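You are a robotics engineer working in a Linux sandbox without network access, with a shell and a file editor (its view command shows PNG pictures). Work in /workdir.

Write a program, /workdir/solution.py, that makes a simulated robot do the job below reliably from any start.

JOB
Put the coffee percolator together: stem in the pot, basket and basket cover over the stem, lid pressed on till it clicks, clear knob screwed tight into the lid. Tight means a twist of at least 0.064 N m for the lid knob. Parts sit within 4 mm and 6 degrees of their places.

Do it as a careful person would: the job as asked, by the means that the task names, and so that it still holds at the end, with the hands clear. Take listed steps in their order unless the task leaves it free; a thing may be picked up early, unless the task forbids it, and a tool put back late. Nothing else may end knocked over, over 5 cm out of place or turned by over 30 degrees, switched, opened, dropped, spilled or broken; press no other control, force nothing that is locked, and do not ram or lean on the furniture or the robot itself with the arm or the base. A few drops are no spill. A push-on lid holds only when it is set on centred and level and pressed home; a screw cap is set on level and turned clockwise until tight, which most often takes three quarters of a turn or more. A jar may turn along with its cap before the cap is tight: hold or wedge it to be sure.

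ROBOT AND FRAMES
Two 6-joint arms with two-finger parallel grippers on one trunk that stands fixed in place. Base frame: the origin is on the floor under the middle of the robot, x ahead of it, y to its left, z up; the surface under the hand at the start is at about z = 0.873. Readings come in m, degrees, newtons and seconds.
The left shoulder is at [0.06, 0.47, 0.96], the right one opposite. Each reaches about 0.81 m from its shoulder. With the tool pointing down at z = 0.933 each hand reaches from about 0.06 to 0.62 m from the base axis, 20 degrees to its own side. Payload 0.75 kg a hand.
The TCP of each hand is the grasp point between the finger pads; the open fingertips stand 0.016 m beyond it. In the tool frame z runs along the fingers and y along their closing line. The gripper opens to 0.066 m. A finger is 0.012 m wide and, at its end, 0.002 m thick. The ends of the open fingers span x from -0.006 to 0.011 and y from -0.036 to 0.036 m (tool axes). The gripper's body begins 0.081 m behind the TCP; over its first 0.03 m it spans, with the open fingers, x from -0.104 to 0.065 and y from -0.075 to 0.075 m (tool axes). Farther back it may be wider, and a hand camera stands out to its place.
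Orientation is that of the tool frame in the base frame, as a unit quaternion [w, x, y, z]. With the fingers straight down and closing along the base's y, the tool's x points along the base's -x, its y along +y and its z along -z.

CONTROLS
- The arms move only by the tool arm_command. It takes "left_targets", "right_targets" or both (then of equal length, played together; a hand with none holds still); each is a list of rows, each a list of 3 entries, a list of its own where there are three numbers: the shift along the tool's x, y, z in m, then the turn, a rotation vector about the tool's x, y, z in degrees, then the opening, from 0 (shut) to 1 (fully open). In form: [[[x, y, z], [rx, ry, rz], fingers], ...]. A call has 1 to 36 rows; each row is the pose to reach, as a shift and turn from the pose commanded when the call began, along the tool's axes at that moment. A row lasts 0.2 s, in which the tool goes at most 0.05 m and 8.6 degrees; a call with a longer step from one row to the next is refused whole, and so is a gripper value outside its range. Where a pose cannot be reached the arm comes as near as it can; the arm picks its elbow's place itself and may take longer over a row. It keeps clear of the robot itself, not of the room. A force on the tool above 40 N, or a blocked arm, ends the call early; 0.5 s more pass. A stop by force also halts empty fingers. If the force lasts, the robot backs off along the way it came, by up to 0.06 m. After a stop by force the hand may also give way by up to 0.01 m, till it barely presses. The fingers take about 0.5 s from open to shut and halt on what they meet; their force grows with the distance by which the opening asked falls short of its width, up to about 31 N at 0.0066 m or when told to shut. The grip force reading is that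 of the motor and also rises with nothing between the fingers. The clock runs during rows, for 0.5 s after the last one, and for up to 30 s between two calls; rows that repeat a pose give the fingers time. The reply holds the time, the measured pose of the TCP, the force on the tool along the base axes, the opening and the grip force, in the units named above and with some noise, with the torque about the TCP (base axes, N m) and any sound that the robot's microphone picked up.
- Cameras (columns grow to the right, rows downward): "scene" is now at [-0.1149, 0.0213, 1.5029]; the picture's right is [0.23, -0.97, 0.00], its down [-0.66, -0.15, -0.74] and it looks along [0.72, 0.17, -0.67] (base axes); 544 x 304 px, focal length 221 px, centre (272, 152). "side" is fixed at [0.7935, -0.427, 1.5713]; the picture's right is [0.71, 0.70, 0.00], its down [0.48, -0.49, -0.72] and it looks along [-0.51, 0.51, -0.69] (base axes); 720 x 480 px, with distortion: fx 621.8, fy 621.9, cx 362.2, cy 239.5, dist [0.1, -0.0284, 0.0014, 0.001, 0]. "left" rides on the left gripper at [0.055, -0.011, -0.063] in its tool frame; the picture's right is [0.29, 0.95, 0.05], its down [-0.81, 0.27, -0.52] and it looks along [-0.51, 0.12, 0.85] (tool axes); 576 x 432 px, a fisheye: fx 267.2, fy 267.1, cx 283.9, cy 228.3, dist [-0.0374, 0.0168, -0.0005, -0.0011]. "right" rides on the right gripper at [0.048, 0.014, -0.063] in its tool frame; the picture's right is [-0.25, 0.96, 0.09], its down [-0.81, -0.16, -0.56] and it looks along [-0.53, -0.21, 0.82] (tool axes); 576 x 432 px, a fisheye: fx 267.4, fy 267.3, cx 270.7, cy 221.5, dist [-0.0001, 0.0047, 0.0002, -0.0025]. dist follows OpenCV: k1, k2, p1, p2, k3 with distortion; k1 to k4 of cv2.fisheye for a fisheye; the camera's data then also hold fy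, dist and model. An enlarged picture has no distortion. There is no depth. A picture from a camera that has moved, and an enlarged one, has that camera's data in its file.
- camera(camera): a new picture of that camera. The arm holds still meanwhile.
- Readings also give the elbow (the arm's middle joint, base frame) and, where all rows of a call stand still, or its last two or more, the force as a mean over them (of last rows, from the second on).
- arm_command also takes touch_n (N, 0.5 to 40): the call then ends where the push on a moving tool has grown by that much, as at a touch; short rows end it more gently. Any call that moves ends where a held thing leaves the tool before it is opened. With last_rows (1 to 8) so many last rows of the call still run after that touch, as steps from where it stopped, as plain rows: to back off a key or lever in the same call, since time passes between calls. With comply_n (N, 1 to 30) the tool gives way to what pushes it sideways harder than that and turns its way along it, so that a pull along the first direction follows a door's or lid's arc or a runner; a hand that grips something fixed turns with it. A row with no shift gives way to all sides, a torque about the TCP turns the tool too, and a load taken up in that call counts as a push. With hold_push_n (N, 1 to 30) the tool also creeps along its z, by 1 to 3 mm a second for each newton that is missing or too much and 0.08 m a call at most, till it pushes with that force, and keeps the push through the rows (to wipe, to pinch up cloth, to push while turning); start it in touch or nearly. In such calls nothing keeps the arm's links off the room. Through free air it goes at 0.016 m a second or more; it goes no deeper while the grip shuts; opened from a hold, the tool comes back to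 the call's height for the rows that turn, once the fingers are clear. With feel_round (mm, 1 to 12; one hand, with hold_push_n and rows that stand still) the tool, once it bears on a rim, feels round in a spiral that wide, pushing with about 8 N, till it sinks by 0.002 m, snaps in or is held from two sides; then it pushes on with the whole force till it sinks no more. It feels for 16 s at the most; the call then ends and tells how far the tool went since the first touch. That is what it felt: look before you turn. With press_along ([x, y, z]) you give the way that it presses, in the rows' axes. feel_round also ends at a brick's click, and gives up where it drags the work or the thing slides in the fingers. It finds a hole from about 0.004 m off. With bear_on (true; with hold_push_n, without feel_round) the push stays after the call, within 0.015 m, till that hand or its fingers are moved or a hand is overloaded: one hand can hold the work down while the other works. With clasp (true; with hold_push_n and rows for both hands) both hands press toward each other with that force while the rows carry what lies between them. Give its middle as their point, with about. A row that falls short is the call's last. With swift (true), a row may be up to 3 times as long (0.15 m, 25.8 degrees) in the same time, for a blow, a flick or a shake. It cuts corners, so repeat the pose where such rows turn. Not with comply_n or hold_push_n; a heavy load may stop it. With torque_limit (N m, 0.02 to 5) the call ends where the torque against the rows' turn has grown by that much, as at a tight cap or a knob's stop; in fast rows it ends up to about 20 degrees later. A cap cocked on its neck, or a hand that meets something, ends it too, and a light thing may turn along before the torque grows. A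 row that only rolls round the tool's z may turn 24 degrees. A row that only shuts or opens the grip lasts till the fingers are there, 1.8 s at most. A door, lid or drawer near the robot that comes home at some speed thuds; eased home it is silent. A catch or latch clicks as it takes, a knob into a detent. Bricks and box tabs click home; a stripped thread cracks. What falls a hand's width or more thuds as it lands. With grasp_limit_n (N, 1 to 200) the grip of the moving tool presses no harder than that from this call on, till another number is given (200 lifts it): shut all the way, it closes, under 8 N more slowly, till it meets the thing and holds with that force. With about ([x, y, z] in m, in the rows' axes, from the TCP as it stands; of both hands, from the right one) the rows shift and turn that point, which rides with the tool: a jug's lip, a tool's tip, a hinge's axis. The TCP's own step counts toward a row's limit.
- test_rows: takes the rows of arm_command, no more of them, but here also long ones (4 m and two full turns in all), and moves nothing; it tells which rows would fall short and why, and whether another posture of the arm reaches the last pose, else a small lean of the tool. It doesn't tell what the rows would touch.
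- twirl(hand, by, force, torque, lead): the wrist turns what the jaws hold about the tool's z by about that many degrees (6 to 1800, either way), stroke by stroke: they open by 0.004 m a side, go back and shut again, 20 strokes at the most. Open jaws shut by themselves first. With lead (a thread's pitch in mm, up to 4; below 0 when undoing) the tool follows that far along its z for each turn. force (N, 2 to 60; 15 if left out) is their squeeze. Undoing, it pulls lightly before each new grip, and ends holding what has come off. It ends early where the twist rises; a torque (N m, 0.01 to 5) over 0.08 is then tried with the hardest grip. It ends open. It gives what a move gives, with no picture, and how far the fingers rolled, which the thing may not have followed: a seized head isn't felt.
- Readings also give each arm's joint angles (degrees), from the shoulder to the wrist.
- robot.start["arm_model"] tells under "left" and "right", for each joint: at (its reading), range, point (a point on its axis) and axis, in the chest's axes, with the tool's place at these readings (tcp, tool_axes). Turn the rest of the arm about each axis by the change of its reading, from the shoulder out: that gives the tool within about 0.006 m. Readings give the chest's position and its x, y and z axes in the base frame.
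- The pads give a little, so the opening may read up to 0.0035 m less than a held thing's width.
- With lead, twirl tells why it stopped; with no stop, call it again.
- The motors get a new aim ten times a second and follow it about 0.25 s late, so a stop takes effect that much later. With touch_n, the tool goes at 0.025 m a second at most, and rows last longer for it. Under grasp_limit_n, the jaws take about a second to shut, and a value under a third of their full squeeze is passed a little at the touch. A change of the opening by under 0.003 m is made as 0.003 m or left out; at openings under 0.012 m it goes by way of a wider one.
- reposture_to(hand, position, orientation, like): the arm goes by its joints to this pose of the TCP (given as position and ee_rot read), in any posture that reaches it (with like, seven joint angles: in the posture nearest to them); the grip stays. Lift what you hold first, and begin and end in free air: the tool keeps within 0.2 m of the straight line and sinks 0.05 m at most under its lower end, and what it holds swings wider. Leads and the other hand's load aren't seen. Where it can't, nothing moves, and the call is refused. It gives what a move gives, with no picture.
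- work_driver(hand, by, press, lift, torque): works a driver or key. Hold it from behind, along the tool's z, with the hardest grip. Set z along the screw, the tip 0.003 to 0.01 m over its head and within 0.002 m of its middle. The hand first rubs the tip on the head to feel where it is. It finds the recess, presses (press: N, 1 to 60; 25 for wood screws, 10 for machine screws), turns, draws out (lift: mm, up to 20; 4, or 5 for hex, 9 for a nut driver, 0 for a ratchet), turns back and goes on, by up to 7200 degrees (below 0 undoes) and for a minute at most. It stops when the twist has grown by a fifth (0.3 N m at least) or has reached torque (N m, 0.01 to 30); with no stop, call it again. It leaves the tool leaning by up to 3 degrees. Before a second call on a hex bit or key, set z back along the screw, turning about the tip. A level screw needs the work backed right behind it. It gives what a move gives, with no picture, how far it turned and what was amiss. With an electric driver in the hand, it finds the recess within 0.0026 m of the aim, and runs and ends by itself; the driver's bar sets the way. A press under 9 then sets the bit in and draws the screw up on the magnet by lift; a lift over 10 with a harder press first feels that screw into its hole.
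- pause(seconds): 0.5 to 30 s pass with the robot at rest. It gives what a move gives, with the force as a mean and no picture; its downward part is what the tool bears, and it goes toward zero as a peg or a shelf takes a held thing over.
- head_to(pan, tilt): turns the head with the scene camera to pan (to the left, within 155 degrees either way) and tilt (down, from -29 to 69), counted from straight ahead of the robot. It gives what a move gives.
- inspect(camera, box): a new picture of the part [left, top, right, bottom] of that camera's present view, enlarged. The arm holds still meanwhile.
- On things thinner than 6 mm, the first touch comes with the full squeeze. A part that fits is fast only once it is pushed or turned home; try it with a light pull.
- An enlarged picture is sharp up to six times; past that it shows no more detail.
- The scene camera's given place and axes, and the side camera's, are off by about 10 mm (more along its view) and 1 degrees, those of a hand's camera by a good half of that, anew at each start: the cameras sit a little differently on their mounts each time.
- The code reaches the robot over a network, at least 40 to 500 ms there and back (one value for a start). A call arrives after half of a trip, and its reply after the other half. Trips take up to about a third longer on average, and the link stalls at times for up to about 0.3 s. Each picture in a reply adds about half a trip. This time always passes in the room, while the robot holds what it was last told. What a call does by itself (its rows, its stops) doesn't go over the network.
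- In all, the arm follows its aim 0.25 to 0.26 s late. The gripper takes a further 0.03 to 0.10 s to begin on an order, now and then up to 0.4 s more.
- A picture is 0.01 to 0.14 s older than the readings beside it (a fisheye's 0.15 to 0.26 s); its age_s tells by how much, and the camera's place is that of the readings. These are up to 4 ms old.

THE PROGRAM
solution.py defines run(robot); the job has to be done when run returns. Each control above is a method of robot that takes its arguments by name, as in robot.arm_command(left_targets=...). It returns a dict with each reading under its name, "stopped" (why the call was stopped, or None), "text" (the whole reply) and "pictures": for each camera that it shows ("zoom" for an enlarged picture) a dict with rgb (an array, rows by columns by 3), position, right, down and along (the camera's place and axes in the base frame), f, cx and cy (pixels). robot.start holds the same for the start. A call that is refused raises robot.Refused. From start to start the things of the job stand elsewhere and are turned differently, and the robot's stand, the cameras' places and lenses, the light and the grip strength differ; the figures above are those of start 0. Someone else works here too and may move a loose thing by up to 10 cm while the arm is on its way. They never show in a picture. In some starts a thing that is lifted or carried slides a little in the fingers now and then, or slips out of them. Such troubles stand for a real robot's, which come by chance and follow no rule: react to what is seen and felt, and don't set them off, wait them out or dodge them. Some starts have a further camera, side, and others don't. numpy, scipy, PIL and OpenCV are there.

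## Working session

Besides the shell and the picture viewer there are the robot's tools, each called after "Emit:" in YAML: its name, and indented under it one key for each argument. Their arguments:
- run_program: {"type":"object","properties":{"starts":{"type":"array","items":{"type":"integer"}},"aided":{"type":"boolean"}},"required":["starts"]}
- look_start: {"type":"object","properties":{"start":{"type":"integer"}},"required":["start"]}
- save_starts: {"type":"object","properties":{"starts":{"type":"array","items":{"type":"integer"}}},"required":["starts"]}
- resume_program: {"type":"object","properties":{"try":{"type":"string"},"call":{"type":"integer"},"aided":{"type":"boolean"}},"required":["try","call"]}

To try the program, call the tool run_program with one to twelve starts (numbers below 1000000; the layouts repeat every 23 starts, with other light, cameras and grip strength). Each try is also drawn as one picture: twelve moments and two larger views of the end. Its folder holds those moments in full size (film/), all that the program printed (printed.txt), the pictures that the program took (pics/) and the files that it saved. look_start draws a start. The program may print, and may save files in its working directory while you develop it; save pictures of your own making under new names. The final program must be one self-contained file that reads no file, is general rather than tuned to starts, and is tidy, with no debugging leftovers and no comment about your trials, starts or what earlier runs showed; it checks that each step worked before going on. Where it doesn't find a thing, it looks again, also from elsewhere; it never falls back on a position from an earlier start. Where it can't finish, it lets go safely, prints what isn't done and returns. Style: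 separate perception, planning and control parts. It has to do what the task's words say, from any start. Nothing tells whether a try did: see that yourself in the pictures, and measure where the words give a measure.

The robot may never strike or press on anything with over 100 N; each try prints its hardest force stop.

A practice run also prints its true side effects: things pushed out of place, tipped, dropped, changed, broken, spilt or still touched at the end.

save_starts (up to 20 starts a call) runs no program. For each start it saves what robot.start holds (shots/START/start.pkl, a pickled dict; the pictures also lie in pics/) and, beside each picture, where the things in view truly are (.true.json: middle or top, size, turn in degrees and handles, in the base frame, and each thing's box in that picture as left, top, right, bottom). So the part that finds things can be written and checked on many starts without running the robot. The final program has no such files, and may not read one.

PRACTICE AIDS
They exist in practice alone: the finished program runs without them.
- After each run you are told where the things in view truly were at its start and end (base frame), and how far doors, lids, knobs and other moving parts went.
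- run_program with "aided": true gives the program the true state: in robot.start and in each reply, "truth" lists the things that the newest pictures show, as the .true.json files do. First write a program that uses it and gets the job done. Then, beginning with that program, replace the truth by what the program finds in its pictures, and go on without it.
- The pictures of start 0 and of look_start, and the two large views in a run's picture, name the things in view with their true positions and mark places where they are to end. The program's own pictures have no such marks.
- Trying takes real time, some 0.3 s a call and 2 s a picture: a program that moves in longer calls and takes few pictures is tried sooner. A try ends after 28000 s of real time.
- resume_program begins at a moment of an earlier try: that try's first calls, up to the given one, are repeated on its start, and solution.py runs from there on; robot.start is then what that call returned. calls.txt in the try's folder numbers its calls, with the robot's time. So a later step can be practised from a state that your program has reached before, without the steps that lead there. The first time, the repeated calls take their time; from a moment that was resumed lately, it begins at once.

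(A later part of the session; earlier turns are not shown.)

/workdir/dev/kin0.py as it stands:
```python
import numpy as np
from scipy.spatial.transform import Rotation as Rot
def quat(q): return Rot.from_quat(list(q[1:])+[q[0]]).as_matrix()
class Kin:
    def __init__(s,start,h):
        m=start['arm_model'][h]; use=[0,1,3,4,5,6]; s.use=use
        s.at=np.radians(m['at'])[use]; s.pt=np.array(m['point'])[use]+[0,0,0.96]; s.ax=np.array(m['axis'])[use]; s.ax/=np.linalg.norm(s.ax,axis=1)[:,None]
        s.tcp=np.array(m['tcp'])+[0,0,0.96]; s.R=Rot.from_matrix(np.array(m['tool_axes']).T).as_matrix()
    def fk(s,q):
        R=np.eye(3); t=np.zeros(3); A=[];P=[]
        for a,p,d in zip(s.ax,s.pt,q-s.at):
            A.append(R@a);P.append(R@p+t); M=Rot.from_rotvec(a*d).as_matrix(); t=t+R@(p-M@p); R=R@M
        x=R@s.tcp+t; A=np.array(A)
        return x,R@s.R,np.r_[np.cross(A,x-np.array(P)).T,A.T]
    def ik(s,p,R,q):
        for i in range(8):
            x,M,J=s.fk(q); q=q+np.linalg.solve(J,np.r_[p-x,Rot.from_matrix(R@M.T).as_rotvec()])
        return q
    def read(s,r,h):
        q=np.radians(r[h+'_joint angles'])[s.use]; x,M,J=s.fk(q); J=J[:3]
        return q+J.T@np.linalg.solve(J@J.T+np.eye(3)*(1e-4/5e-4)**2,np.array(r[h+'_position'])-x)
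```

View /workdir/view/m.png

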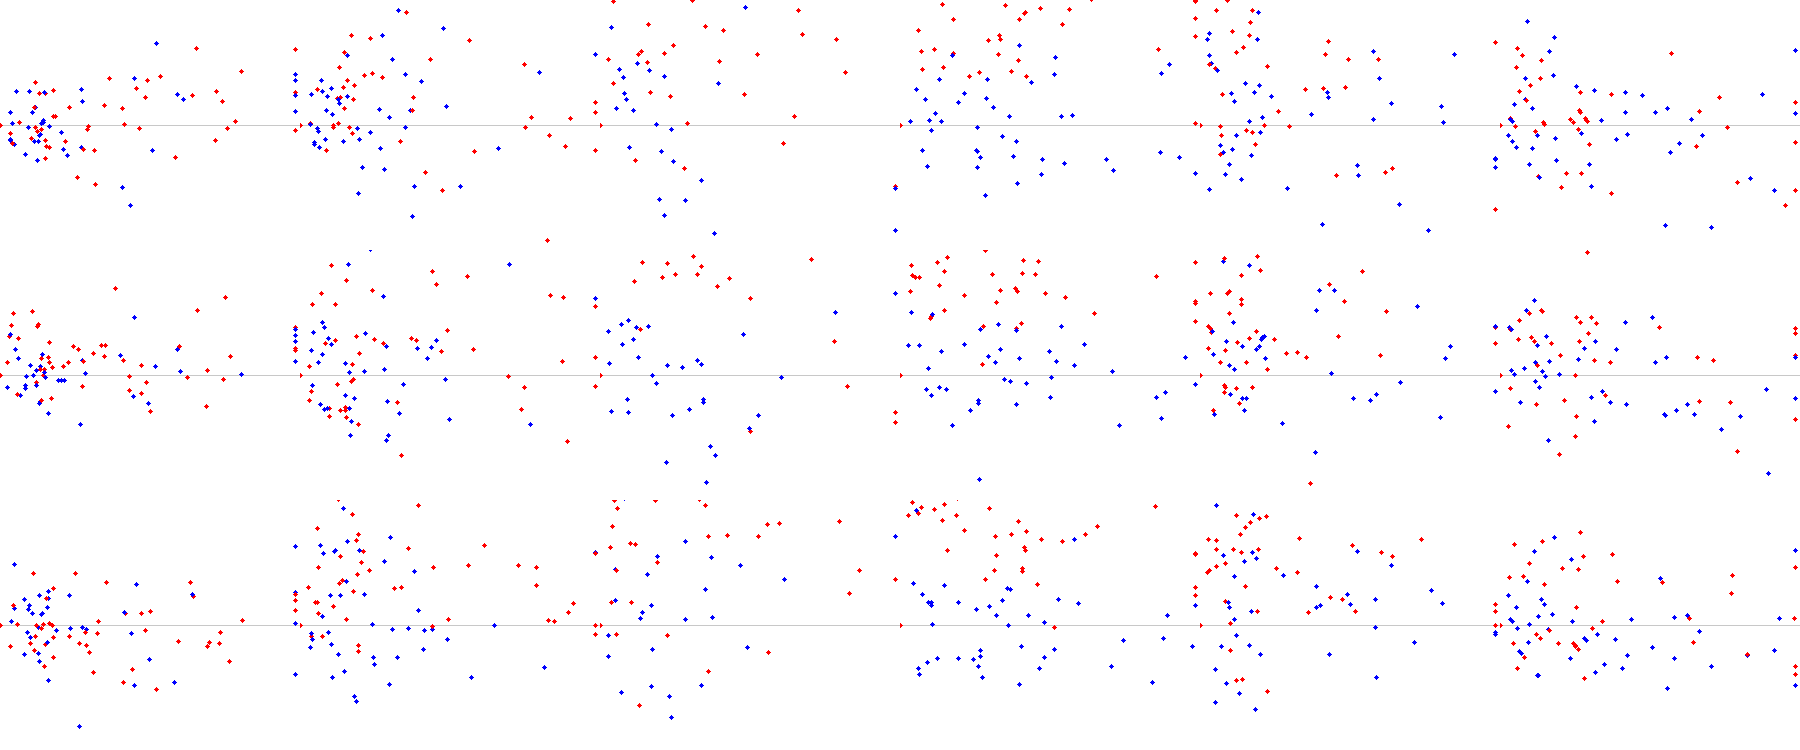

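```bash
cd /workdir && ls -la . src dev runs && cat src/a_geometry.py src/d_kinematics.py
```

```text
.:
total 44
drwxr-xr-x  9 agent agent 4096 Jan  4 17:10 .
drwxr-xr-x 22 root  root  4096 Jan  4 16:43 ..
drwxr-xr-x  2 agent agent 4096 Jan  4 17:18 dev
drwxr-xr-x  2 agent agent 4096 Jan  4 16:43 pics
drwxr-xr-x  9 agent agent 4096 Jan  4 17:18 runs
drwxr-xr-x 30 agent agent 4096 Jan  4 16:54 shots
-rw-r--r--  1 agent agent 6542 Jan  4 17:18 solution.py
drwxr-xr-x  2 agent agent 4096 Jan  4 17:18 src
drwxr-xr-x  3 agent agent 4096 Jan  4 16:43 start0
drwxr-xr-x  2 agent agent 4096 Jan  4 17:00 view

dev:
total 44
drwxr-xr-x 2 agent agent 4096 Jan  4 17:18 .
drwxr-xr-x 9 agent agent 4096 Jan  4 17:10 ..
-rw-r--r-- 1 agent agent  931 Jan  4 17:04 common.py
-rw-r--r-- 1 agent agent 5136 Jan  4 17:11 core0.py
-rw-r--r-- 1 agent agent 2960 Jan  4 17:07 explib.py
-rw-r--r-- 1 agent agent 4007 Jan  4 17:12 fing0.py
-rw-r--r-- 1 agent agent 1157 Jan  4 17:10 kin0.py
-rw-r--r-- 1 agent agent  939 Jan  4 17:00 mont.py
-rw-r--r-- 1 agent agent 3960 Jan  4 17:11 shapes0.py
-rw-r--r-- 1 agent agent 1506 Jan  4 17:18 t_ctrl.py

runs:
total 36
drwxr-xr-x 9 agent agent 4096 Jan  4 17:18 .
drwxr-xr-x 9 agent agent 4096 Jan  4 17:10 ..
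drwxr-xr-x 4 agent agent 4096 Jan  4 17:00 003_start0
drwxr-xr-x 4 agent agent 4096 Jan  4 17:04 004_start0
drwxr-xr-x 4 agent agent 4096 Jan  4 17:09 005_start0
drwxr-xr-x 4 agent agent 4096 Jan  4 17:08 005_start15
drwxr-xr-x 4 agent agent 4096 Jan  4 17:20 006_start0
drwxr-xr-x 4 agent agent 4096 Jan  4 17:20 006_start1
drwxr-xr-x 4 agent agent 4096 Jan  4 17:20 006_start4

src:
total 16
drwxr-xr-x 2 agent agent 4096 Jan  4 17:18 .
drwxr-xr-x 9 agent agent 4096 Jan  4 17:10 ..
-rw-r--r-- 1 agent agent 2160 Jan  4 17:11 a_geometry.py
-rw-r--r-- 1 agent agent 2876 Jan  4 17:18 d_kinematics.py
"""Puts the coffee percolator together: stem, basket, basket cover, lid and knob."""
import cv2
import numpy as np
from scipy.spatial.transform import Rotation

MM = 1e-3
DEG = np.pi / 180
UP = np.array([0.0, 0.0, 1.0])


# ---------------------------------------------------------------------------
# Geometry
# ---------------------------------------------------------------------------

def norm(v):
    return np.linalg.norm(v, axis=-1)


def unit(v):
    v = np.asarray(v, float)
    return v / np.maximum(norm(v), 1e-12)[..., None]


def turn(vector):
    """Rotation matrix of a rotation vector."""
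    return cv2.Rodrigues(np.asarray(vector, float))[0]


def turn_vector(matrix):
    return Rotation.from_matrix(matrix).as_rotvec()


def angle_between(a, b):
    return np.arctan2(norm(np.cross(a, b)), np.dot(a, b))


def swing(a, b):
    """The least rotation that takes direction a to direction b."""
    return turn(unit(np.cross(a, b)) * angle_between(a, b))


def heading(angle):
    return np.array([np.cos(angle), np.sin(angle), 0.0])


def bearing(v):
    return np.arctan2(v[1], v[0])


def wrap(angle):
    return (angle + np.pi) % (2 * np.pi) - np.pi


class Pose:
    """A rigid transform: position p, axes in the columns of R."""

    def __init__(self, p=(0, 0, 0), R=None):
        self.p = np.array(p, float)
        self.R = np.eye(3) if R is None else np.array(R, float)

    def __matmul__(self, other):
        return Pose(self.p + self.R @ other.p, self.R @ other.R)

    @property
    def axis(self):
        return self.R[:, 2]

    def inverse(self):
        return Pose(-self.R.T @ self.p, self.R.T)

    def to_world(self, points):
        return np.asarray(points) @ self.R.T + self.p

    def to_local(self, points):
        return (np.asarray(points) - self.p) @ self.R

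    def shifted(self, shift):
        return Pose(self.p + shift, self.R)

    def nudged(self, step):
        """Shifted by step[:3] and turned about its own origin by step[3:6]."""
        return Pose(self.p + step[:3], turn(step[3:6]) @ self.R)

    def step_to(self, other):
        return np.r_[other.p - self.p, turn_vector(other.R @ self.R.T)]
# ---------------------------------------------------------------------------
# Planning: the arm's kinematics
# ---------------------------------------------------------------------------

JOINTS = [0, 1, 3, 4, 5, 6]


class Chain:
    """Waist, shoulder, elbow and a spherical wrist, sized from the arm model."""

    def __init__(self, start, side):
        model = start["arm_model"][side]
        points = np.array(model["point"]) + start["chest position"]
        upper = points[3] - points[1]
        self.shoulder = points[1]
        self.mirror = np.sign(model["axis"][0][2])
        self.upper = norm(upper)
        self.fore = norm(points[5] - points[3])
        self.hand = norm(np.array(model["tcp"]) - model["point"][5])
        self.crank = angle_between(upper, UP) * np.sign(upper[0]) - model["at"][1] * DEG
        self.limits = np.array(model["range"])[JOINTS].T * DEG

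    def skeleton(self, q):
        """Elbow, wrist and tool pose at the joint angles q."""
        out = heading(self.mirror * q[0])
        lean, slope = q[1] + self.crank, q[1] + q[2]
        elbow = self.shoulder + self.upper * (out * np.sin(lean) + UP * np.cos(lean))
        wrist = elbow + self.fore * (out * np.sin(slope) + UP * np.cos(slope))
        R = (turn([0, 0, self.mirror * q[0]]) @ turn([0, slope, 0])
             @ turn([0, 0, self.mirror * q[3]]) @ turn([0, q[4], 0])
             @ turn([0, 0, self.mirror * q[5]]))
        return elbow, wrist, Pose(wrist + self.hand * R[:, 2], R)

    def forward(self, q):
        return self.skeleton(q)[2]

    def slack(self, tool):
        """How much farther the arm could stretch at this tool pose."""
        return self.upper + self.fore - norm(tool.p - self.hand * tool.axis - self.shoulder)

    def inverse(self, tool):
        """Joint angles for a tool pose, elbow up; None where it is out of reach."""
        span = tool.p - self.hand * tool.axis - self.shoulder
        cosine = (span @ span - self.upper ** 2 - self.fore ** 2) / (2 * self.upper * self.fore)
        if abs(cosine) > 0.99:
            return None
        bend = np.arccos(cosine)
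        lean = (np.arctan2(norm(span[:2]), span[2])
                - np.arctan2(self.fore * np.sin(bend), self.upper + self.fore * cosine))
        W = (turn([0, 0, bearing(span)]) @ turn([0, lean + bend, 0])).T @ tool.R
        q = np.array([self.mirror * bearing(span), lean - self.crank, bend + self.crank,
                      self.mirror * np.arctan2(W[1, 2], W[0, 2]), np.arccos(min(W[2, 2], 1.0)),
                      self.mirror * np.arctan2(W[2, 1], -W[2, 0])])
        within = np.all(q > self.limits[0] + 2 * DEG) and np.all(q < self.limits[1] - 2 * DEG)
        return q if within else None

    def jacobian(self, q):
        here = self.forward(q)
        return np.array([here.step_to(self.forward(q + step)) for step in np.eye(6) * 1e-5]).T / 1e-5
```

```bash
cd /workdir && cat dev/common.py dev/mont.py dev/explib.py dev/core0.py
```

```text
import pickle, json, glob, os, numpy as np, cv2
NAMES={'percolator pot':'pot','percolator stem':'stem','percolator basket':'basket','basket cover':'cover','percolator lid':'lid','lid knob':'knob'}
def load(s):
    d=pickle.load(open(f'/workdir/shots/{s}/start.pkl','rb'))
    T={};O=[]
    for f in glob.glob(f'/workdir/shots/{s}/pics/*.true.json'):
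        for t in json.load(open(f))['things']:
            if t['name'] in NAMES: T[NAMES[t['name']]]=t
            elif not any(o['name']==t['name'] and o['centre']==t['centre'] for o in O): O.append(t)
    return d,T,O
def starts(): return sorted(int(x) for x in os.listdir('/workdir/shots'))
def logpics(run):
    L=pickle.load(open(glob.glob(f'/workdir/runs/{run}*/log.pkl')[0],'rb')); out=[]; last=None
    for tag,r in L:
        if 'left_position' in r: last=r
        if tag!='start':
            for c,p in r['pictures'].items(): out.append((tag,c,p,last))
    return out
import sys,cv2,numpy as np
def mont(ims,cols,w,out,labels=None,h=None):
    ims=[cv2.imread(i) if isinstance(i,str) else i for i in ims]
    h=h or max(int(round(i.shape[0]*w/i.shape[1])) for i in ims); T=[]
    for k,i in enumerate(ims):
        if i.ndim==2: i=cv2.cvtColor(i,cv2.COLOR_GRAY2BGR)
        s=min(w/i.shape[1],h/i.shape[0]); j=cv2.resize(i,None,fx=s,fy=s,interpolation=cv2.INTER_AREA if s<1 else cv2.INTER_CUBIC)[:h,:w]
        t=np.zeros((h,w,3),np.uint8); t[:j.shape[0],:j.shape[1]]=j
        if labels: cv2.putText(t,str(labels[k]),(3,14),0,0.45,(0,0,0),3); cv2.putText(t,str(labels[k]),(3,14),0,0.45,(0,255,255),1)
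        T.append(t)
    while len(T)%cols: T.append(np.zeros_like(T[0]))
    cv2.imwrite(out,np.vstack([np.hstack(T[r:r+cols]) for r in range(0,len(T),cols)]))
if __name__=='__main__':
    mont(sys.argv[3:],int(sys.argv[1]),int(sys.argv[2]),'/workdir/view/m.png',[a.split('/')[-1] for a in sys.argv[3:]])
import numpy as np, cv2, pickle, time
from scipy.spatial.transform import Rotation as Rot
NAMES={'percolator pot':'pot','percolator stem':'stem','percolator basket':'basket','basket cover':'cover','percolator lid':'lid','lid knob':'knob'}
def quat(q): return Rot.from_quat(list(q[1:])+[q[0]]).as_matrix()
def project(p,X):
    X=np.atleast_2d(X)-p['position']; x,y,z=X@p['right'],X@p['down'],X@p['along']
    m=p.get('model'); fy=p.get('fy',p['f'])
    if m=='fisheye':
        r=np.hypot(x,y)+1e-12; t=np.arctan2(r,z); k=p['dist']; td=t*(1+k[0]*t**2+k[1]*t**4+k[2]*t**6+k[3]*t**8); a,b=x/r*td,y/r*td
    else:
        a,b=x/z,y/z
        if m=='radial':
            k=p['dist']; r2=a*a+b*b; s=1+k[0]*r2+k[1]*r2*r2; a,b=a*s,b*s
    return np.c_[p['f']*a+p['cx'],fy*b+p['cy']]
class Bot:
    def __init__(s,robot):
        s.r=robot; s.last=robot.start; s.grip={'left':1.,'right':1.}; s.log=[]; s.T={}; s.note(robot.start,'start')
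    def note(s,r,tag):
        if 'left_position' in r: s.last=r
        for t in r.get('truth') or []:
            if isinstance(t,dict) and t['name'] in NAMES: s.T[NAMES[t['name']]]=t
        s.log.append((tag,r)); return r
    def pose(s,h): return np.array(s.last[h+'_position']),quat(s.last[h+'_ee_rot'])
    def rel(s,h,dp,dr=(0,0,0),step=0.03,rstep=7,hold=0,**kw):
        p,R=s.pose(h); dp=R.T@np.array(dp,float); dr=R.T@np.array(dr,float)
        n=int(max(1,np.ceil(np.linalg.norm(dp)/step),np.ceil(np.linalg.norm(dr)/rstep)))
        rows=[[list(dp*k/n),list(dr*k/n),s.grip[h]] for k in range(1,n+1)]; rows+=rows[-1:]*hold
        return s.note(s.r.arm_command(**{h+'_targets':rows},**kw),'move')
    def goto(s,h,P,R=None,**kw):
        p,R0=s.pose(h); dr=np.zeros(3) if R is None else Rot.from_matrix(R@R0.T).as_rotvec(degrees=True)
        r=s.rel(h,np.array(P)-p,dr,**kw); p,R0=s.pose(h)
        print('goto',h,np.round(P,4),'err mm',np.round((p-P)*1e3,1),'deg',None if R is None else np.round(Rot.from_matrix(R0@R.T).as_rotvec(degrees=True),1),r['stopped'],r[h+'_joint angles'],r[h+'_contact_force'],list(r['pictures']))
        return r
    def cam(s,c,tag='cam'): return s.note(s.r.camera(camera=c),tag)['pictures'][c]
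    def zoom(s,c,box,tag='zoom'): return s.note(s.r.inspect(camera=c,box=[int(round(b)) for b in box]),tag)
    def save(s): pickle.dump(s.log,open('log.pkl','wb'))
def toolR(yaw,tilt=0):
    return Rot.from_euler('z',yaw,degrees=True).as_matrix()@Rot.from_euler('y',-tilt,degrees=True).as_matrix()@np.diag([-1.,1,-1])
def zoomat(b,h,P,rad,tag):
    p0=b.r.start['pictures'][h]; R0=quat(b.r.start[h+'_ee_rot']); t0=np.array(b.r.start[h+'_position']); t,R=b.pose(h)
    p=dict(p0); M=R@R0.T
    p['position']=t+M@(p0['position']-t0)
    for a in('right','down','along'): p[a]=M@p0[a]
    c=project(p,P)[0]; w=rad/np.linalg.norm(p['position']-P)*p['f']
    try: return b.zoom(h,[max(0,c[0]-w),max(0,c[1]-w),min(576,c[0]+w),min(432,c[1]+w)],tag)
    except Exception as e: print('refused',tag,e)
exec(open('/workdir/src/a_geometry.py').read())
class View:
    BINS=12
    def __init__(s,pic,pose=None):
        s.rgb=pic['rgb']; s.f=pic['f']; s.c=np.array([pic['cx'],pic['cy']])-0.5
        s.pose=pose or Pose(pic['position'],Rotation.from_matrix(np.c_[pic['right'],pic['down'],pic['along']]).as_matrix())
        s.size=np.array(s.rgb.shape[1::-1]); s.img=cv2.GaussianBlur(s.rgb.astype(np.float32),(0,0),0.7); s._f={}
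    def project(s,P):
        L=s.pose.to_local(P); return L[...,:2]/np.maximum(L[...,2:],1e-4)*s.f+s.c
    def inside(s,u,m=3): return np.all((u>=m)&(u<=s.size-1-m),-1)
    def normals(s,P,T):
        u=s.project(P); t=unit(s.project(P+T*1e-4)-u); return u,np.c_[-t[:,1],t[:,0]]
    def field(s,spread):
        if 'd' not in s._f:
            im=cv2.GaussianBlur(s.img,(0,0),1.0); gx=cv2.Sobel(im,-1,1,0)/8; gy=cv2.Sobel(im,-1,0,1)/8
            a,b,c=(gx*gx).mean(2),(gx*gy).mean(2),(gy*gy).mean(2); th=0.5*np.arctan2(2*b,a-c); m=np.sqrt(np.hypot(a-c,2*b))
            yy,xx=np.indices(m.shape,dtype=np.float32); dx,dy=np.cos(th),np.sin(th)
            at=lambda k:cv2.remap(m,xx+k*dx,yy+k*dy,cv2.INTER_LINEAR,borderMode=cv2.BORDER_REPLICATE)
            e=(m>=at(1))&(m>=at(-1))&(m-np.minimum(at(3),at(-3))>0.9)
            s._f['d']=np.array([cv2.distanceTransform((~(e&(np.abs(wrap(2*(th-k*np.pi/s.BINS)))<2*np.pi/s.BINS))).astype(np.uint8),cv2.DIST_L2,3) for k in range(s.BINS)])
        return np.exp(-0.5*(np.minimum(s._f['d'],500)/spread)**2)
    def peaks(s,u,n,reach):
        t=np.arange(-reach-2,reach+2.01,1.0); tan=np.c_[n[:,1],-n[:,0]]; strip=0
        for k in (-2,-1,0,1,2):
            g=((u+k*tan)[:,None]+t[None,:,None]*n[:,None]).astype(np.float32)
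            strip=strip+cv2.remap(s.img,g,None,cv2.INTER_LINEAR,borderMode=cv2.BORDER_REPLICATE)/5
        m=np.sqrt((((strip[:,2:]-strip[:,:-2])/2)**2).mean(2)); a,b,c=m[:,:-2],m[:,1:-1],m[:,2:]
        pk=(b>a)&(b>=c); off=t[2:-2]+np.where(pk,0.5*(a-c)/np.minimum(a-2*b+c,-1e-6),0)
        return off,np.where(pk,b,0)
    def match(s,u,n,sig):
        off,m=s.peaks(u,n,int(np.ceil(3*sig))); q=m**4/(m**4+1.6**4)
        sc=q*m**0.3*np.exp(-0.5*(off/sig)**2); j=sc.argmax(1); i=np.arange(len(u)); d=off[i,j]
        return d,q[i,j]*np.exp(-0.5*(d/sig)**2)
def hidden(profile,P,E,eps=0.35):
    """profile (mm), P,E local mm"""
    D=E-P; L=norm(D); D=D/L[:,None]; out=np.zeros(len(P),bool)
    A=(D[:,:2]**2).sum(1);B=(D[:,:2]*P[:,:2]).sum(1);C=(P[:,:2]**2).sum(1)
    for (r0,z0),(r1,z1) in zip(profile[:-1],profile[1:]):
        with np.errstate(all='ignore'):
            if abs(z1-z0)<1e-6:
                t=(z0-P[:,2])/D[:,2]; r=np.sqrt(A*t*t+2*B*t+C); out|=(t>eps)&(t<L)&(r>min(r0,r1))&(r<max(r0,r1))
            else:
                k=(r1-r0)/(z1-z0); m=r0+k*(P[:,2]-z0); n=k*D[:,2]; a=A-n*n;b=B-m*n;c=C-m*m; q=np.sqrt(b*b-a*c)
                for t in((-b+q)/a,(-b-q)/a):
                    z=P[:,2]+t*D[:,2]; out|=(t>eps)&(t<L)&(z>=min(z0,z1))&(z<=max(z0,z1))
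    return out
def outline(profile,rings,sides,E,step=1.5,clear=False):
    """returns (i0,i1,frac,angle) parametrisation"""
    pr=np.array(profile,float); rows=[]
    for i in rings:
        n=int(np.clip(2*np.pi*pr[i,0]/step,40,150)); rows+=[(i,i,0,a) for a in np.arange(n)*2*np.pi/n]
    for i in sides:
        (r0,z0),(r1,z1)=pr[i],pr[i+1]; c=(r0+(r1-r0)/(z1-z0)*(E[2]-z0))/np.hypot(E[0],E[1])
        if abs(c)<1:
            n=max(3,int(abs(z1-z0)/step/1.5))
            rows+=[(i,i+1,f,bearing(E)+sg*np.arccos(c)) for sg in(1,-1) for f in (np.arange(n)+.5)/n]
    rows=np.array(rows); P,T=points(pr,rows)
    return rows if clear else rows[~hidden(pr,P,E)]
def points(pr,rows):
    a,b=pr[rows[:,0].astype(int)],pr[rows[:,1].astype(int)]; rz=a+(b-a)*rows[:,2:3]; c,s=np.cos(rows[:,3]),np.sin(rows[:,3]); d=b-a
    T=np.where((rows[:,0]==rows[:,1])[:,None],np.c_[-s,c,0*c],unit(np.c_[d[:,0]*c,d[:,0]*s,d[:,1]]))
    return np.c_[rz[:,0]*c,rz[:,0]*s,rz[:,1]],T
def search(v,P,T,lat,dep,step):
    """shift of points P that best matches edges"""
    k=max(1,len(P)//250); P,T=P[::k],T[::k]; u,n=v.normals(P,T); b=np.round(np.arctan2(n[:,1],n[:,0])/np.pi*v.BINS).astype(int)%v.BINS
    c=P.mean(0); d=unit(c-v.pose.p); M=swing(v.pose.axis,d)@v.pose.R; F=v.field(max(1.2,0.7*step*v.f/norm(c-v.pose.p)))
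    g=np.arange(-lat,lat+1e-9,step); G=np.stack(np.meshgrid(g,g,np.arange(-dep,dep+1e-9,2*step)),-1).reshape(-1,3)@M.T
    sc=[]
    for H in np.array_split(G,len(G)//2000+1):
        U=np.rint(v.project(P[None]+H[:,None])).astype(int); ok=v.inside(U,0); U[~ok]=0
        sc.append((F[b[None],U[...,1],U[...,0]]*ok).mean(1))
    sc=np.concatenate(sc); return G[sc.argmax()],sc.max()
def draw(v,P,w=None,k=2,crop=True,im=None):
    im=cv2.resize(v.rgb[...,::-1],None,fx=k,fy=k,interpolation=cv2.INTER_CUBIC); u=(v.project(P)+.5)*k-.5
    for i,x in enumerate(u):
        if abs(x).max()<5000: cv2.circle(im,tuple(np.rint(x*16).astype(int)),14,(0,0,255) if w is None or w[i]<0.4 else (0,255,255),-1,cv2.LINE_AA,4)
    if crop:
        a=np.maximum(u.min(0)-30,0).astype(int); b=np.maximum(u.max(0)+30,a+10).astype(int); im=im[a[1]:b[1],a[0]:b[0]]
    return im
```

```bash
cd /workdir && cat dev/shapes0.py dev/fing0.py dev/t_ctrl.py
```

```text
import sys; sys.path.insert(0,'/workdir/dev')
from common import *; from core0 import *; from mont import mont
SH={
'pot':(dict(rw=51,zb=131.8,zo=134.3,rt=51,ru=49.6,ri=48.4,zi=134.3,zj=132,rv=49,zc=1.5),
  lambda rw,zb,zo,rt,ru,ri,zi,zj,rv,zc:[(0,0),(rw-1.5,0),(rw,zc),(rw,zb),(52.03,zb),(52.03,zo),(rt,135.2),(ru,135.2),(ri,zi),(ri,zj),(rv,zj),(rv,6),(0,6)],[2,4,5,8,9],[2]),
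'stem':(dict(z1=2,r2=29,z2=9,rr=3.5,rc=8,zc=66,zd=68,rt=2.3,zt=141.5,z3=15),
  lambda z1,r2,z2,rr,rc,zc,zd,rt,zt,z3:[(0,0),(39.57,0),(39.57,z1),(r2,z2),(rr,z3),(rr,zc),(rc,zc),(rc,zd),(rr,zd),(rr,zt),(rt,142.83),(0,142.83)],[1,2,3,6,7,9,10],[4,8]),
'basket':(dict(ri=37.5,zf=1.5,ro=6.8,rt=6.3,rh=4.2,zt=42,zc=1),
  lambda ri,zf,ro,rt,rh,zt,zc:[(rh,0),(37.6,0),(38.6,zc),(38.6,44.37),(ri,44.37),(ri,zf),(ro,zf),(ro,zt-.5),(rt,zt),(rh,zt),(rh,0)],[2,3,4,5,8,9],[2,6]),
'cover':(dict(z1=5.9,z2=7.4,ro=7.9,rt=7.4,rh=4.4),
  lambda z1,z2,ro,rt,rh:[(rh,4),(42,0),(42,z1),(ro,z2),(ro,18.8),(rt,19.32),(rh,19.32),(rh,4)],[1,2,3,5,6],[1,3]),
'lid':(dict(rs=44,rs2=46,z1=8,z2=9.8,r3=32,z3=17.4,z4=20.5,ro=18.2,rt=17.7,rh=11.2,rc=12.4,zc=31.7),
  lambda rs,rs2,z1,z2,r3,z3,z4,ro,rt,rh,rc,zc:[(rh,15),(rs,0),(rs2,z1),(50.14,z1),(50.14,z2),(r3,z3),(ro,z4),(ro,32.4),(rt,32.91),(rc,32.91),(rh,zc),(rh,15)],[3,4,6,7,9,10],[1,4,5,6]),
'knob':(dict(rs=10.5,z1=7,z2=20,r3=12,z3=25,r4=6),
  lambda rs,z1,z2,r3,z3,r4:[(0,0),(rs,0),(rs,z1),(15.2,z1),(15.2,z2),(r3,z3),(r4,28.4),(0,28.4)],[1,2,3,4],[1,3,4,5]),
}
def obs(name):
    out=[]
    for run,s in (('003',0),('004',0),('005_start0',0),('005_start15',15)):
        t=load(s)[1][name]
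        for tag,c,p,r in logpics(run):
            if c=='zoom' and (tag==name or (tag=='zoom' and name=='basket' and p['f']>600)):
                out.append([View(p),Pose(t['centre'][:2]+[t['foot_top_z'][0]]),run=='003' and tag==name])
    return out
def bundle(name,O,SH=SH,init=True,prior=1.5):
    par,fn,rings,sides=SH[name]; keys=list(par); x0=np.array([par[k] for k in keys],float); x=x0.copy(); prof=lambda x:np.array(fn(*x),float)
    def rows(v,po):
        r=outline(prof(x),rings,sides,po.to_local(v.pose.p)/MM,clear=name=='knob'); return r[v.inside(v.project(po.to_world(points(prof(x),r)[0]*MM)))]
    if init:
      for o in O:
        v,po=o[:2]; r=outline(prof(x),rings,sides,po.to_local(v.pose.p)/MM,clear=name=='knob'); P,T=points(prof(x),r)
        d,sc=search(v,po.to_world(P*MM),T,0.03,0.018,0.0015); o[1]=po.shifted(d); print(np.round(d/MM),round(sc,2))
    for it,sig in enumerate([8,8,6,6,5,4,4,4,3,3,3,3,2,2,2,2,1.5,1.5,1.2,1.2,1,1]):
        n=len(x)+6*len(O); H=np.zeros((n,n)); g=np.zeros(n); ims=[]
        for k,o in enumerate(O):
            v,po=o[:2]; r=rows(v,po); P,T=points(prof(x),r); W=po.to_world(P*MM); u,nn=v.normals(W,T@po.R.T); d,w=v.match(u,nn,sig)
            J=np.zeros((len(u),n)); e=lambda Q:((v.project(Q)-u)*nn).sum(1)
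            for j in range(len(x)): J[:,j]=e(po.to_world(points(prof(x+np.eye(len(x))[j]*.01),r)[0]*MM))/.01
            for j in range(6): J[:,len(x)+6*k+j]=e(po.nudged(np.eye(6)[j]*1e-5).to_world(P*MM))/1e-5
            ww=w/sig**2/4; H+=J.T@(J*ww[:,None]); g+=J.T@(ww*d); b=len(x)+6*k
            pw=np.r_[[1/.02**2]*3,[1/((0.7 if o[2] else 4)*DEG)**2]*2,1e6]; H[b:b+6,b:b+6]+=np.diag(pw); g[b+3:b+5]+=pw[3:5]*np.cross(po.axis,UP)[:2]
            ims.append((v,W,w,r))
        pw=1/(prior if it>2 else .01)**2; H[:len(x),:len(x)]+=np.eye(len(x))*pw; g[:len(x)]+=(x0-x)*pw
        st=np.linalg.solve(H,g); x=x+st[:len(x)]
        for k,o in enumerate(O): o[1]=o[1].nudged(st[len(x)+6*k:][:6])
    sd=np.sqrt(np.diag(np.linalg.inv(H)))
    print(name,' '.join(f'{k}={a:.2f}({b:.2f})' for k,a,b in zip(keys,x,sd)))
    for o,i in zip(O,ims): print(np.round(o[1].p,4),np.round(o[1].axis[:2]/DEG,1),i[2].mean().round(2))
    return [draw(*i[:3]) for i in ims]
if __name__=='__main__':
    ims=[]
    for n in sys.argv[1:]: ims+=bundle(n,obs(n))
    mont(ims,5,380,'/workdir/view/m.png',h=380)
import sys; sys.path.insert(0,'/workdir/dev')
from common import *; from core0 import *; from mont import mont
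from kin0 import quat
from scipy.optimize import least_squares
np.set_printoptions(precision=2,suppress=True,linewidth=200)
P=logpics('004')
ob={(1,-1):dict(A=(287,122),A2=(282,122),B=(302,159),C=(265,201),D=(160,594),E=(107,376),F=(100,287),G=(196,600)),
(1,1):dict(A=(623,62),A2=(630,61),B=(622,109),C=(666,143),E=(898,326),F=(872,203),G=(863,605)),
(5,-1):dict(A=(1322,102),A2=(1317,102),B=(1333,141),C=(1313,184),D=(1265,601),E=(1223,365),F=(1213,270),G=(1288,606),H=(1080,266)),
(5,1):dict(A=(1409,86),A2=(1415,85),B=(1414,128),C=(1433,168),D=(1558,614),E=(1511,345),F=(1485,238),G=(1550,620),H=(1685,198))}
names=list(ob[5,1]); gap={1:66,3:39.6,5:16.5,7:0}
def toolview(p,r,h):
    T=Pose(r[h+'_position'],quat(r[h+'_ee_rot'])); v=View(p); v.pose=T.inverse()@v.pose; return v
V={i:toolview(P[i][2],P[i][3],'right') for i in gap}; m0=V[1].pose
def res(x):
    out=[x[:3]/20,x[3:6]/0.3,(x[8]-16)*10,(x[6]+x[12])*10]
    for (i,s),d in ob.items():
        V[i].pose=m0.nudged(np.r_[x[:3]*MM,x[3:6]*DEG])
        for k,u in d.items():
            p=x[6+3*names.index(k):][:3]; out.append(V[i].project(np.array([p[0],s*(p[1]+gap[i]/2),p[2]])*MM)-[(u[0]-(922 if i==5 else 0))/1.6,u[1]/1.6+100])
    return np.hstack(out)
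r=least_squares(res,np.r_[np.zeros(6),np.tile([0,0,0],len(names))]); print(r.x[:6],np.std(r.fun))
for k,p in zip(names,r.x[6:].reshape(-1,3)): print(k,p)
X=r.x[6:].reshape(-1,3).copy()
EDGES=[('A2','H'),('A','B'),('B','G'),('C','D'),('C','E'),('A','F')]
def pts(X,g):
    P=[];T=[]
    for s in(-1,1):
        for a,b in EDGES:
            p,q=[(X[names.index(k)]+[0,g/2,0])*[1,s,1]*MM for k in(a,b)]; f=np.linspace(.2,.8,10) if b=='B' else np.linspace(.06,.85,24)
            P.append(p+f[:,None]*(q-p)); T.append(np.tile(unit(q-p),(len(f),1)))
    return np.vstack(P),np.vstack(T)
def undist(p):
    K=np.array([[p['f'],0,p['cx']-.5],[0,p['fy'],p['cy']-.5],[0,0,1]]); N=np.array([[280,0,287.5],[0,280,215.5],[0,0,1.]])
    m=cv2.fisheye.initUndistortRectifyMap(K,np.array(p['dist']),np.eye(3),N,(576,500),cv2.CV_32FC1); q=dict(p); q.update(rgb=cv2.remap(p['rgb'],*m,cv2.INTER_CUBIC),f=280,cx=288,cy=216); return q
items=[]
for s in starts():
    d=load(s)[0]
    for h in('left','right'):
        v=toolview(undist(d['pictures'][h]),d,h); m=v.pose; Pn,T=pts(X,66); sh,sc=search(v,Pn,T,0.014,0.02,0.001); items.append([[(v,66)],m,np.r_[-sh,0,0,0]])
items.append([[(V[i],gap[i]) for i in(1,3,5)],m0,np.r_[r.x[:3]*MM,r.x[3:6]*DEG]])
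X0=X.copy(); n=X.size
for it,sig in enumerate([4,3,3,2,2,2,1.5,1.5,1.5,1,1,1,1,1]):
    N=n+6*len(items); H=np.zeros((N,N)); g=np.zeros(N); Wm=[];ims=[]
    for k,(vs,m,e) in enumerate(items):
        ix=np.r_[np.arange(n),n+6*k+np.arange(6)]
        for v,gp in vs:
            v.pose=m.nudged(e); Pn,T=pts(X,gp); u,nn=v.normals(Pn,T); d,w=v.match(u,nn,sig); w=w*v.inside(u); J=np.zeros((len(u),n+6))
            for j in range(n): J[:,j]=((v.project(pts(X+np.eye(n)[j].reshape(-1,3)*.01,gp)[0])-u)*nn).sum(1)/.01
            for j in range(6): v.pose=m.nudged(e+np.eye(6)[j]*1e-5); J[:,n+j]=((v.project(Pn)-u)*nn).sum(1)/1e-5
            v.pose=m.nudged(e); ww=w/sig**2*(4 if len(vs)>1 else 1); H[np.ix_(ix,ix)]+=J.T@(J*ww[:,None]); g[ix]+=J.T@(ww*d); Wm.append(w.mean()); ims.append((v,Pn,w))
        pw=np.r_[[1/.005**2]*3,[1/(.5*DEG)**2]*3]; H[ix[n:],ix[n:]]+=pw; g[ix[n:]]-=pw*e
    C=np.kron(np.eye(len(names))-1/len(names),np.eye(3))*(1 if it>2 else 1e4)+np.eye(n)*1e-3; H[:n,:n]+=C; g[:n]+=C@(X0-X).ravel()
    st=np.linalg.solve(H,g); X+=st[:n].reshape(-1,3)
    for k,i in enumerate(items): i[2]=i[2]+st[n+6*k:][:6]
for k,p in zip(names,X): print(k,p)
E=np.array([np.r_[i[1].R.T@i[2][:3]/MM,i[1].R.T@i[2][3:]/DEG] for i in items]); print(E.mean(0),E.std(0),abs(E).max(0)); print(np.array(Wm)); print(items[0][2]*1e3,items[1][2]*1e3,items[-1][2]*1e3)
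mont([draw(*ims[i],crop=False) for i in (0,5,-3,-1)],4,450,'/workdir/view/m.png')
import pickle
def run(robot):
    side='left'; ch=Chain(robot.start,side); LOG=[]
    S=dict(lag=np.zeros(6),d=np.array([0.33,0.75,0.6,0.4,0.2,0.35])*DEG,q=None,sgn=np.zeros(6))
    def read(r):
        q=np.array(r[side+'_joint angles'])[JOINTS]*DEG; J=ch.jacobian(q)[:3]
        return q+J.T@np.linalg.solve(J@J.T+np.eye(3)*0.04,r[side+'_position']-ch.forward(q).p)
    S['q']=read(robot.start); print((ch.forward(S['q']).p-robot.start[side+'_position'])/MM,(ch.inverse(ch.forward(S['q']))-S['q'])/DEG)
    def go(qd,n=1,hold=0,thr=0.05*DEG,tag=''):
        q=S['q']; dq=qd-q; mv=abs(dq)>thr; lag=np.where(mv,np.sign(dq)*S['d'],S['lag']*0.8); dq=dq*mv
        base=ch.forward(q+S['lag']).inverse(); rows=[]
        for k in range(1,n+1):
            T=base@ch.forward(q+dq*k/n+lag); rows.append([list(T.p),list(turn_vector(T.R)/DEG),1])
        r=robot.arm_command(**{side+'_targets':rows+rows[-1:]*hold}); q1=read(r)
        LOG.append((tag,q,dq,S['lag'].copy(),lag.copy(),q1,n,hold,r[side+'_contact_force'],r[side+'_wrist_torque']))
        new=q+dq+lag-q1; moved=abs(q1-q)>0.08*DEG
        S['lag']=np.where(moved,np.sign(q1-q)*S['d'],new); S['q']=q1
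    rng=np.random.default_rng(0)
    T0=Pose([0.40,0.14,1.07],turn([0,0,-45*DEG])@np.diag([-1.,1,-1])); q0=ch.inverse(T0)
    go(q0,10)
    for n,hold in ((1,0),(3,0),(3,2)):
        for i in range(30):
            sc=rng.choice([0.2,0.5,1.5]); go(S['q']*0.8+0.2*q0+rng.normal(size=6)*sc*DEG,n,hold,tag='j')
    pickle.dump(LOG,open('ctl.pkl','wb'))
```

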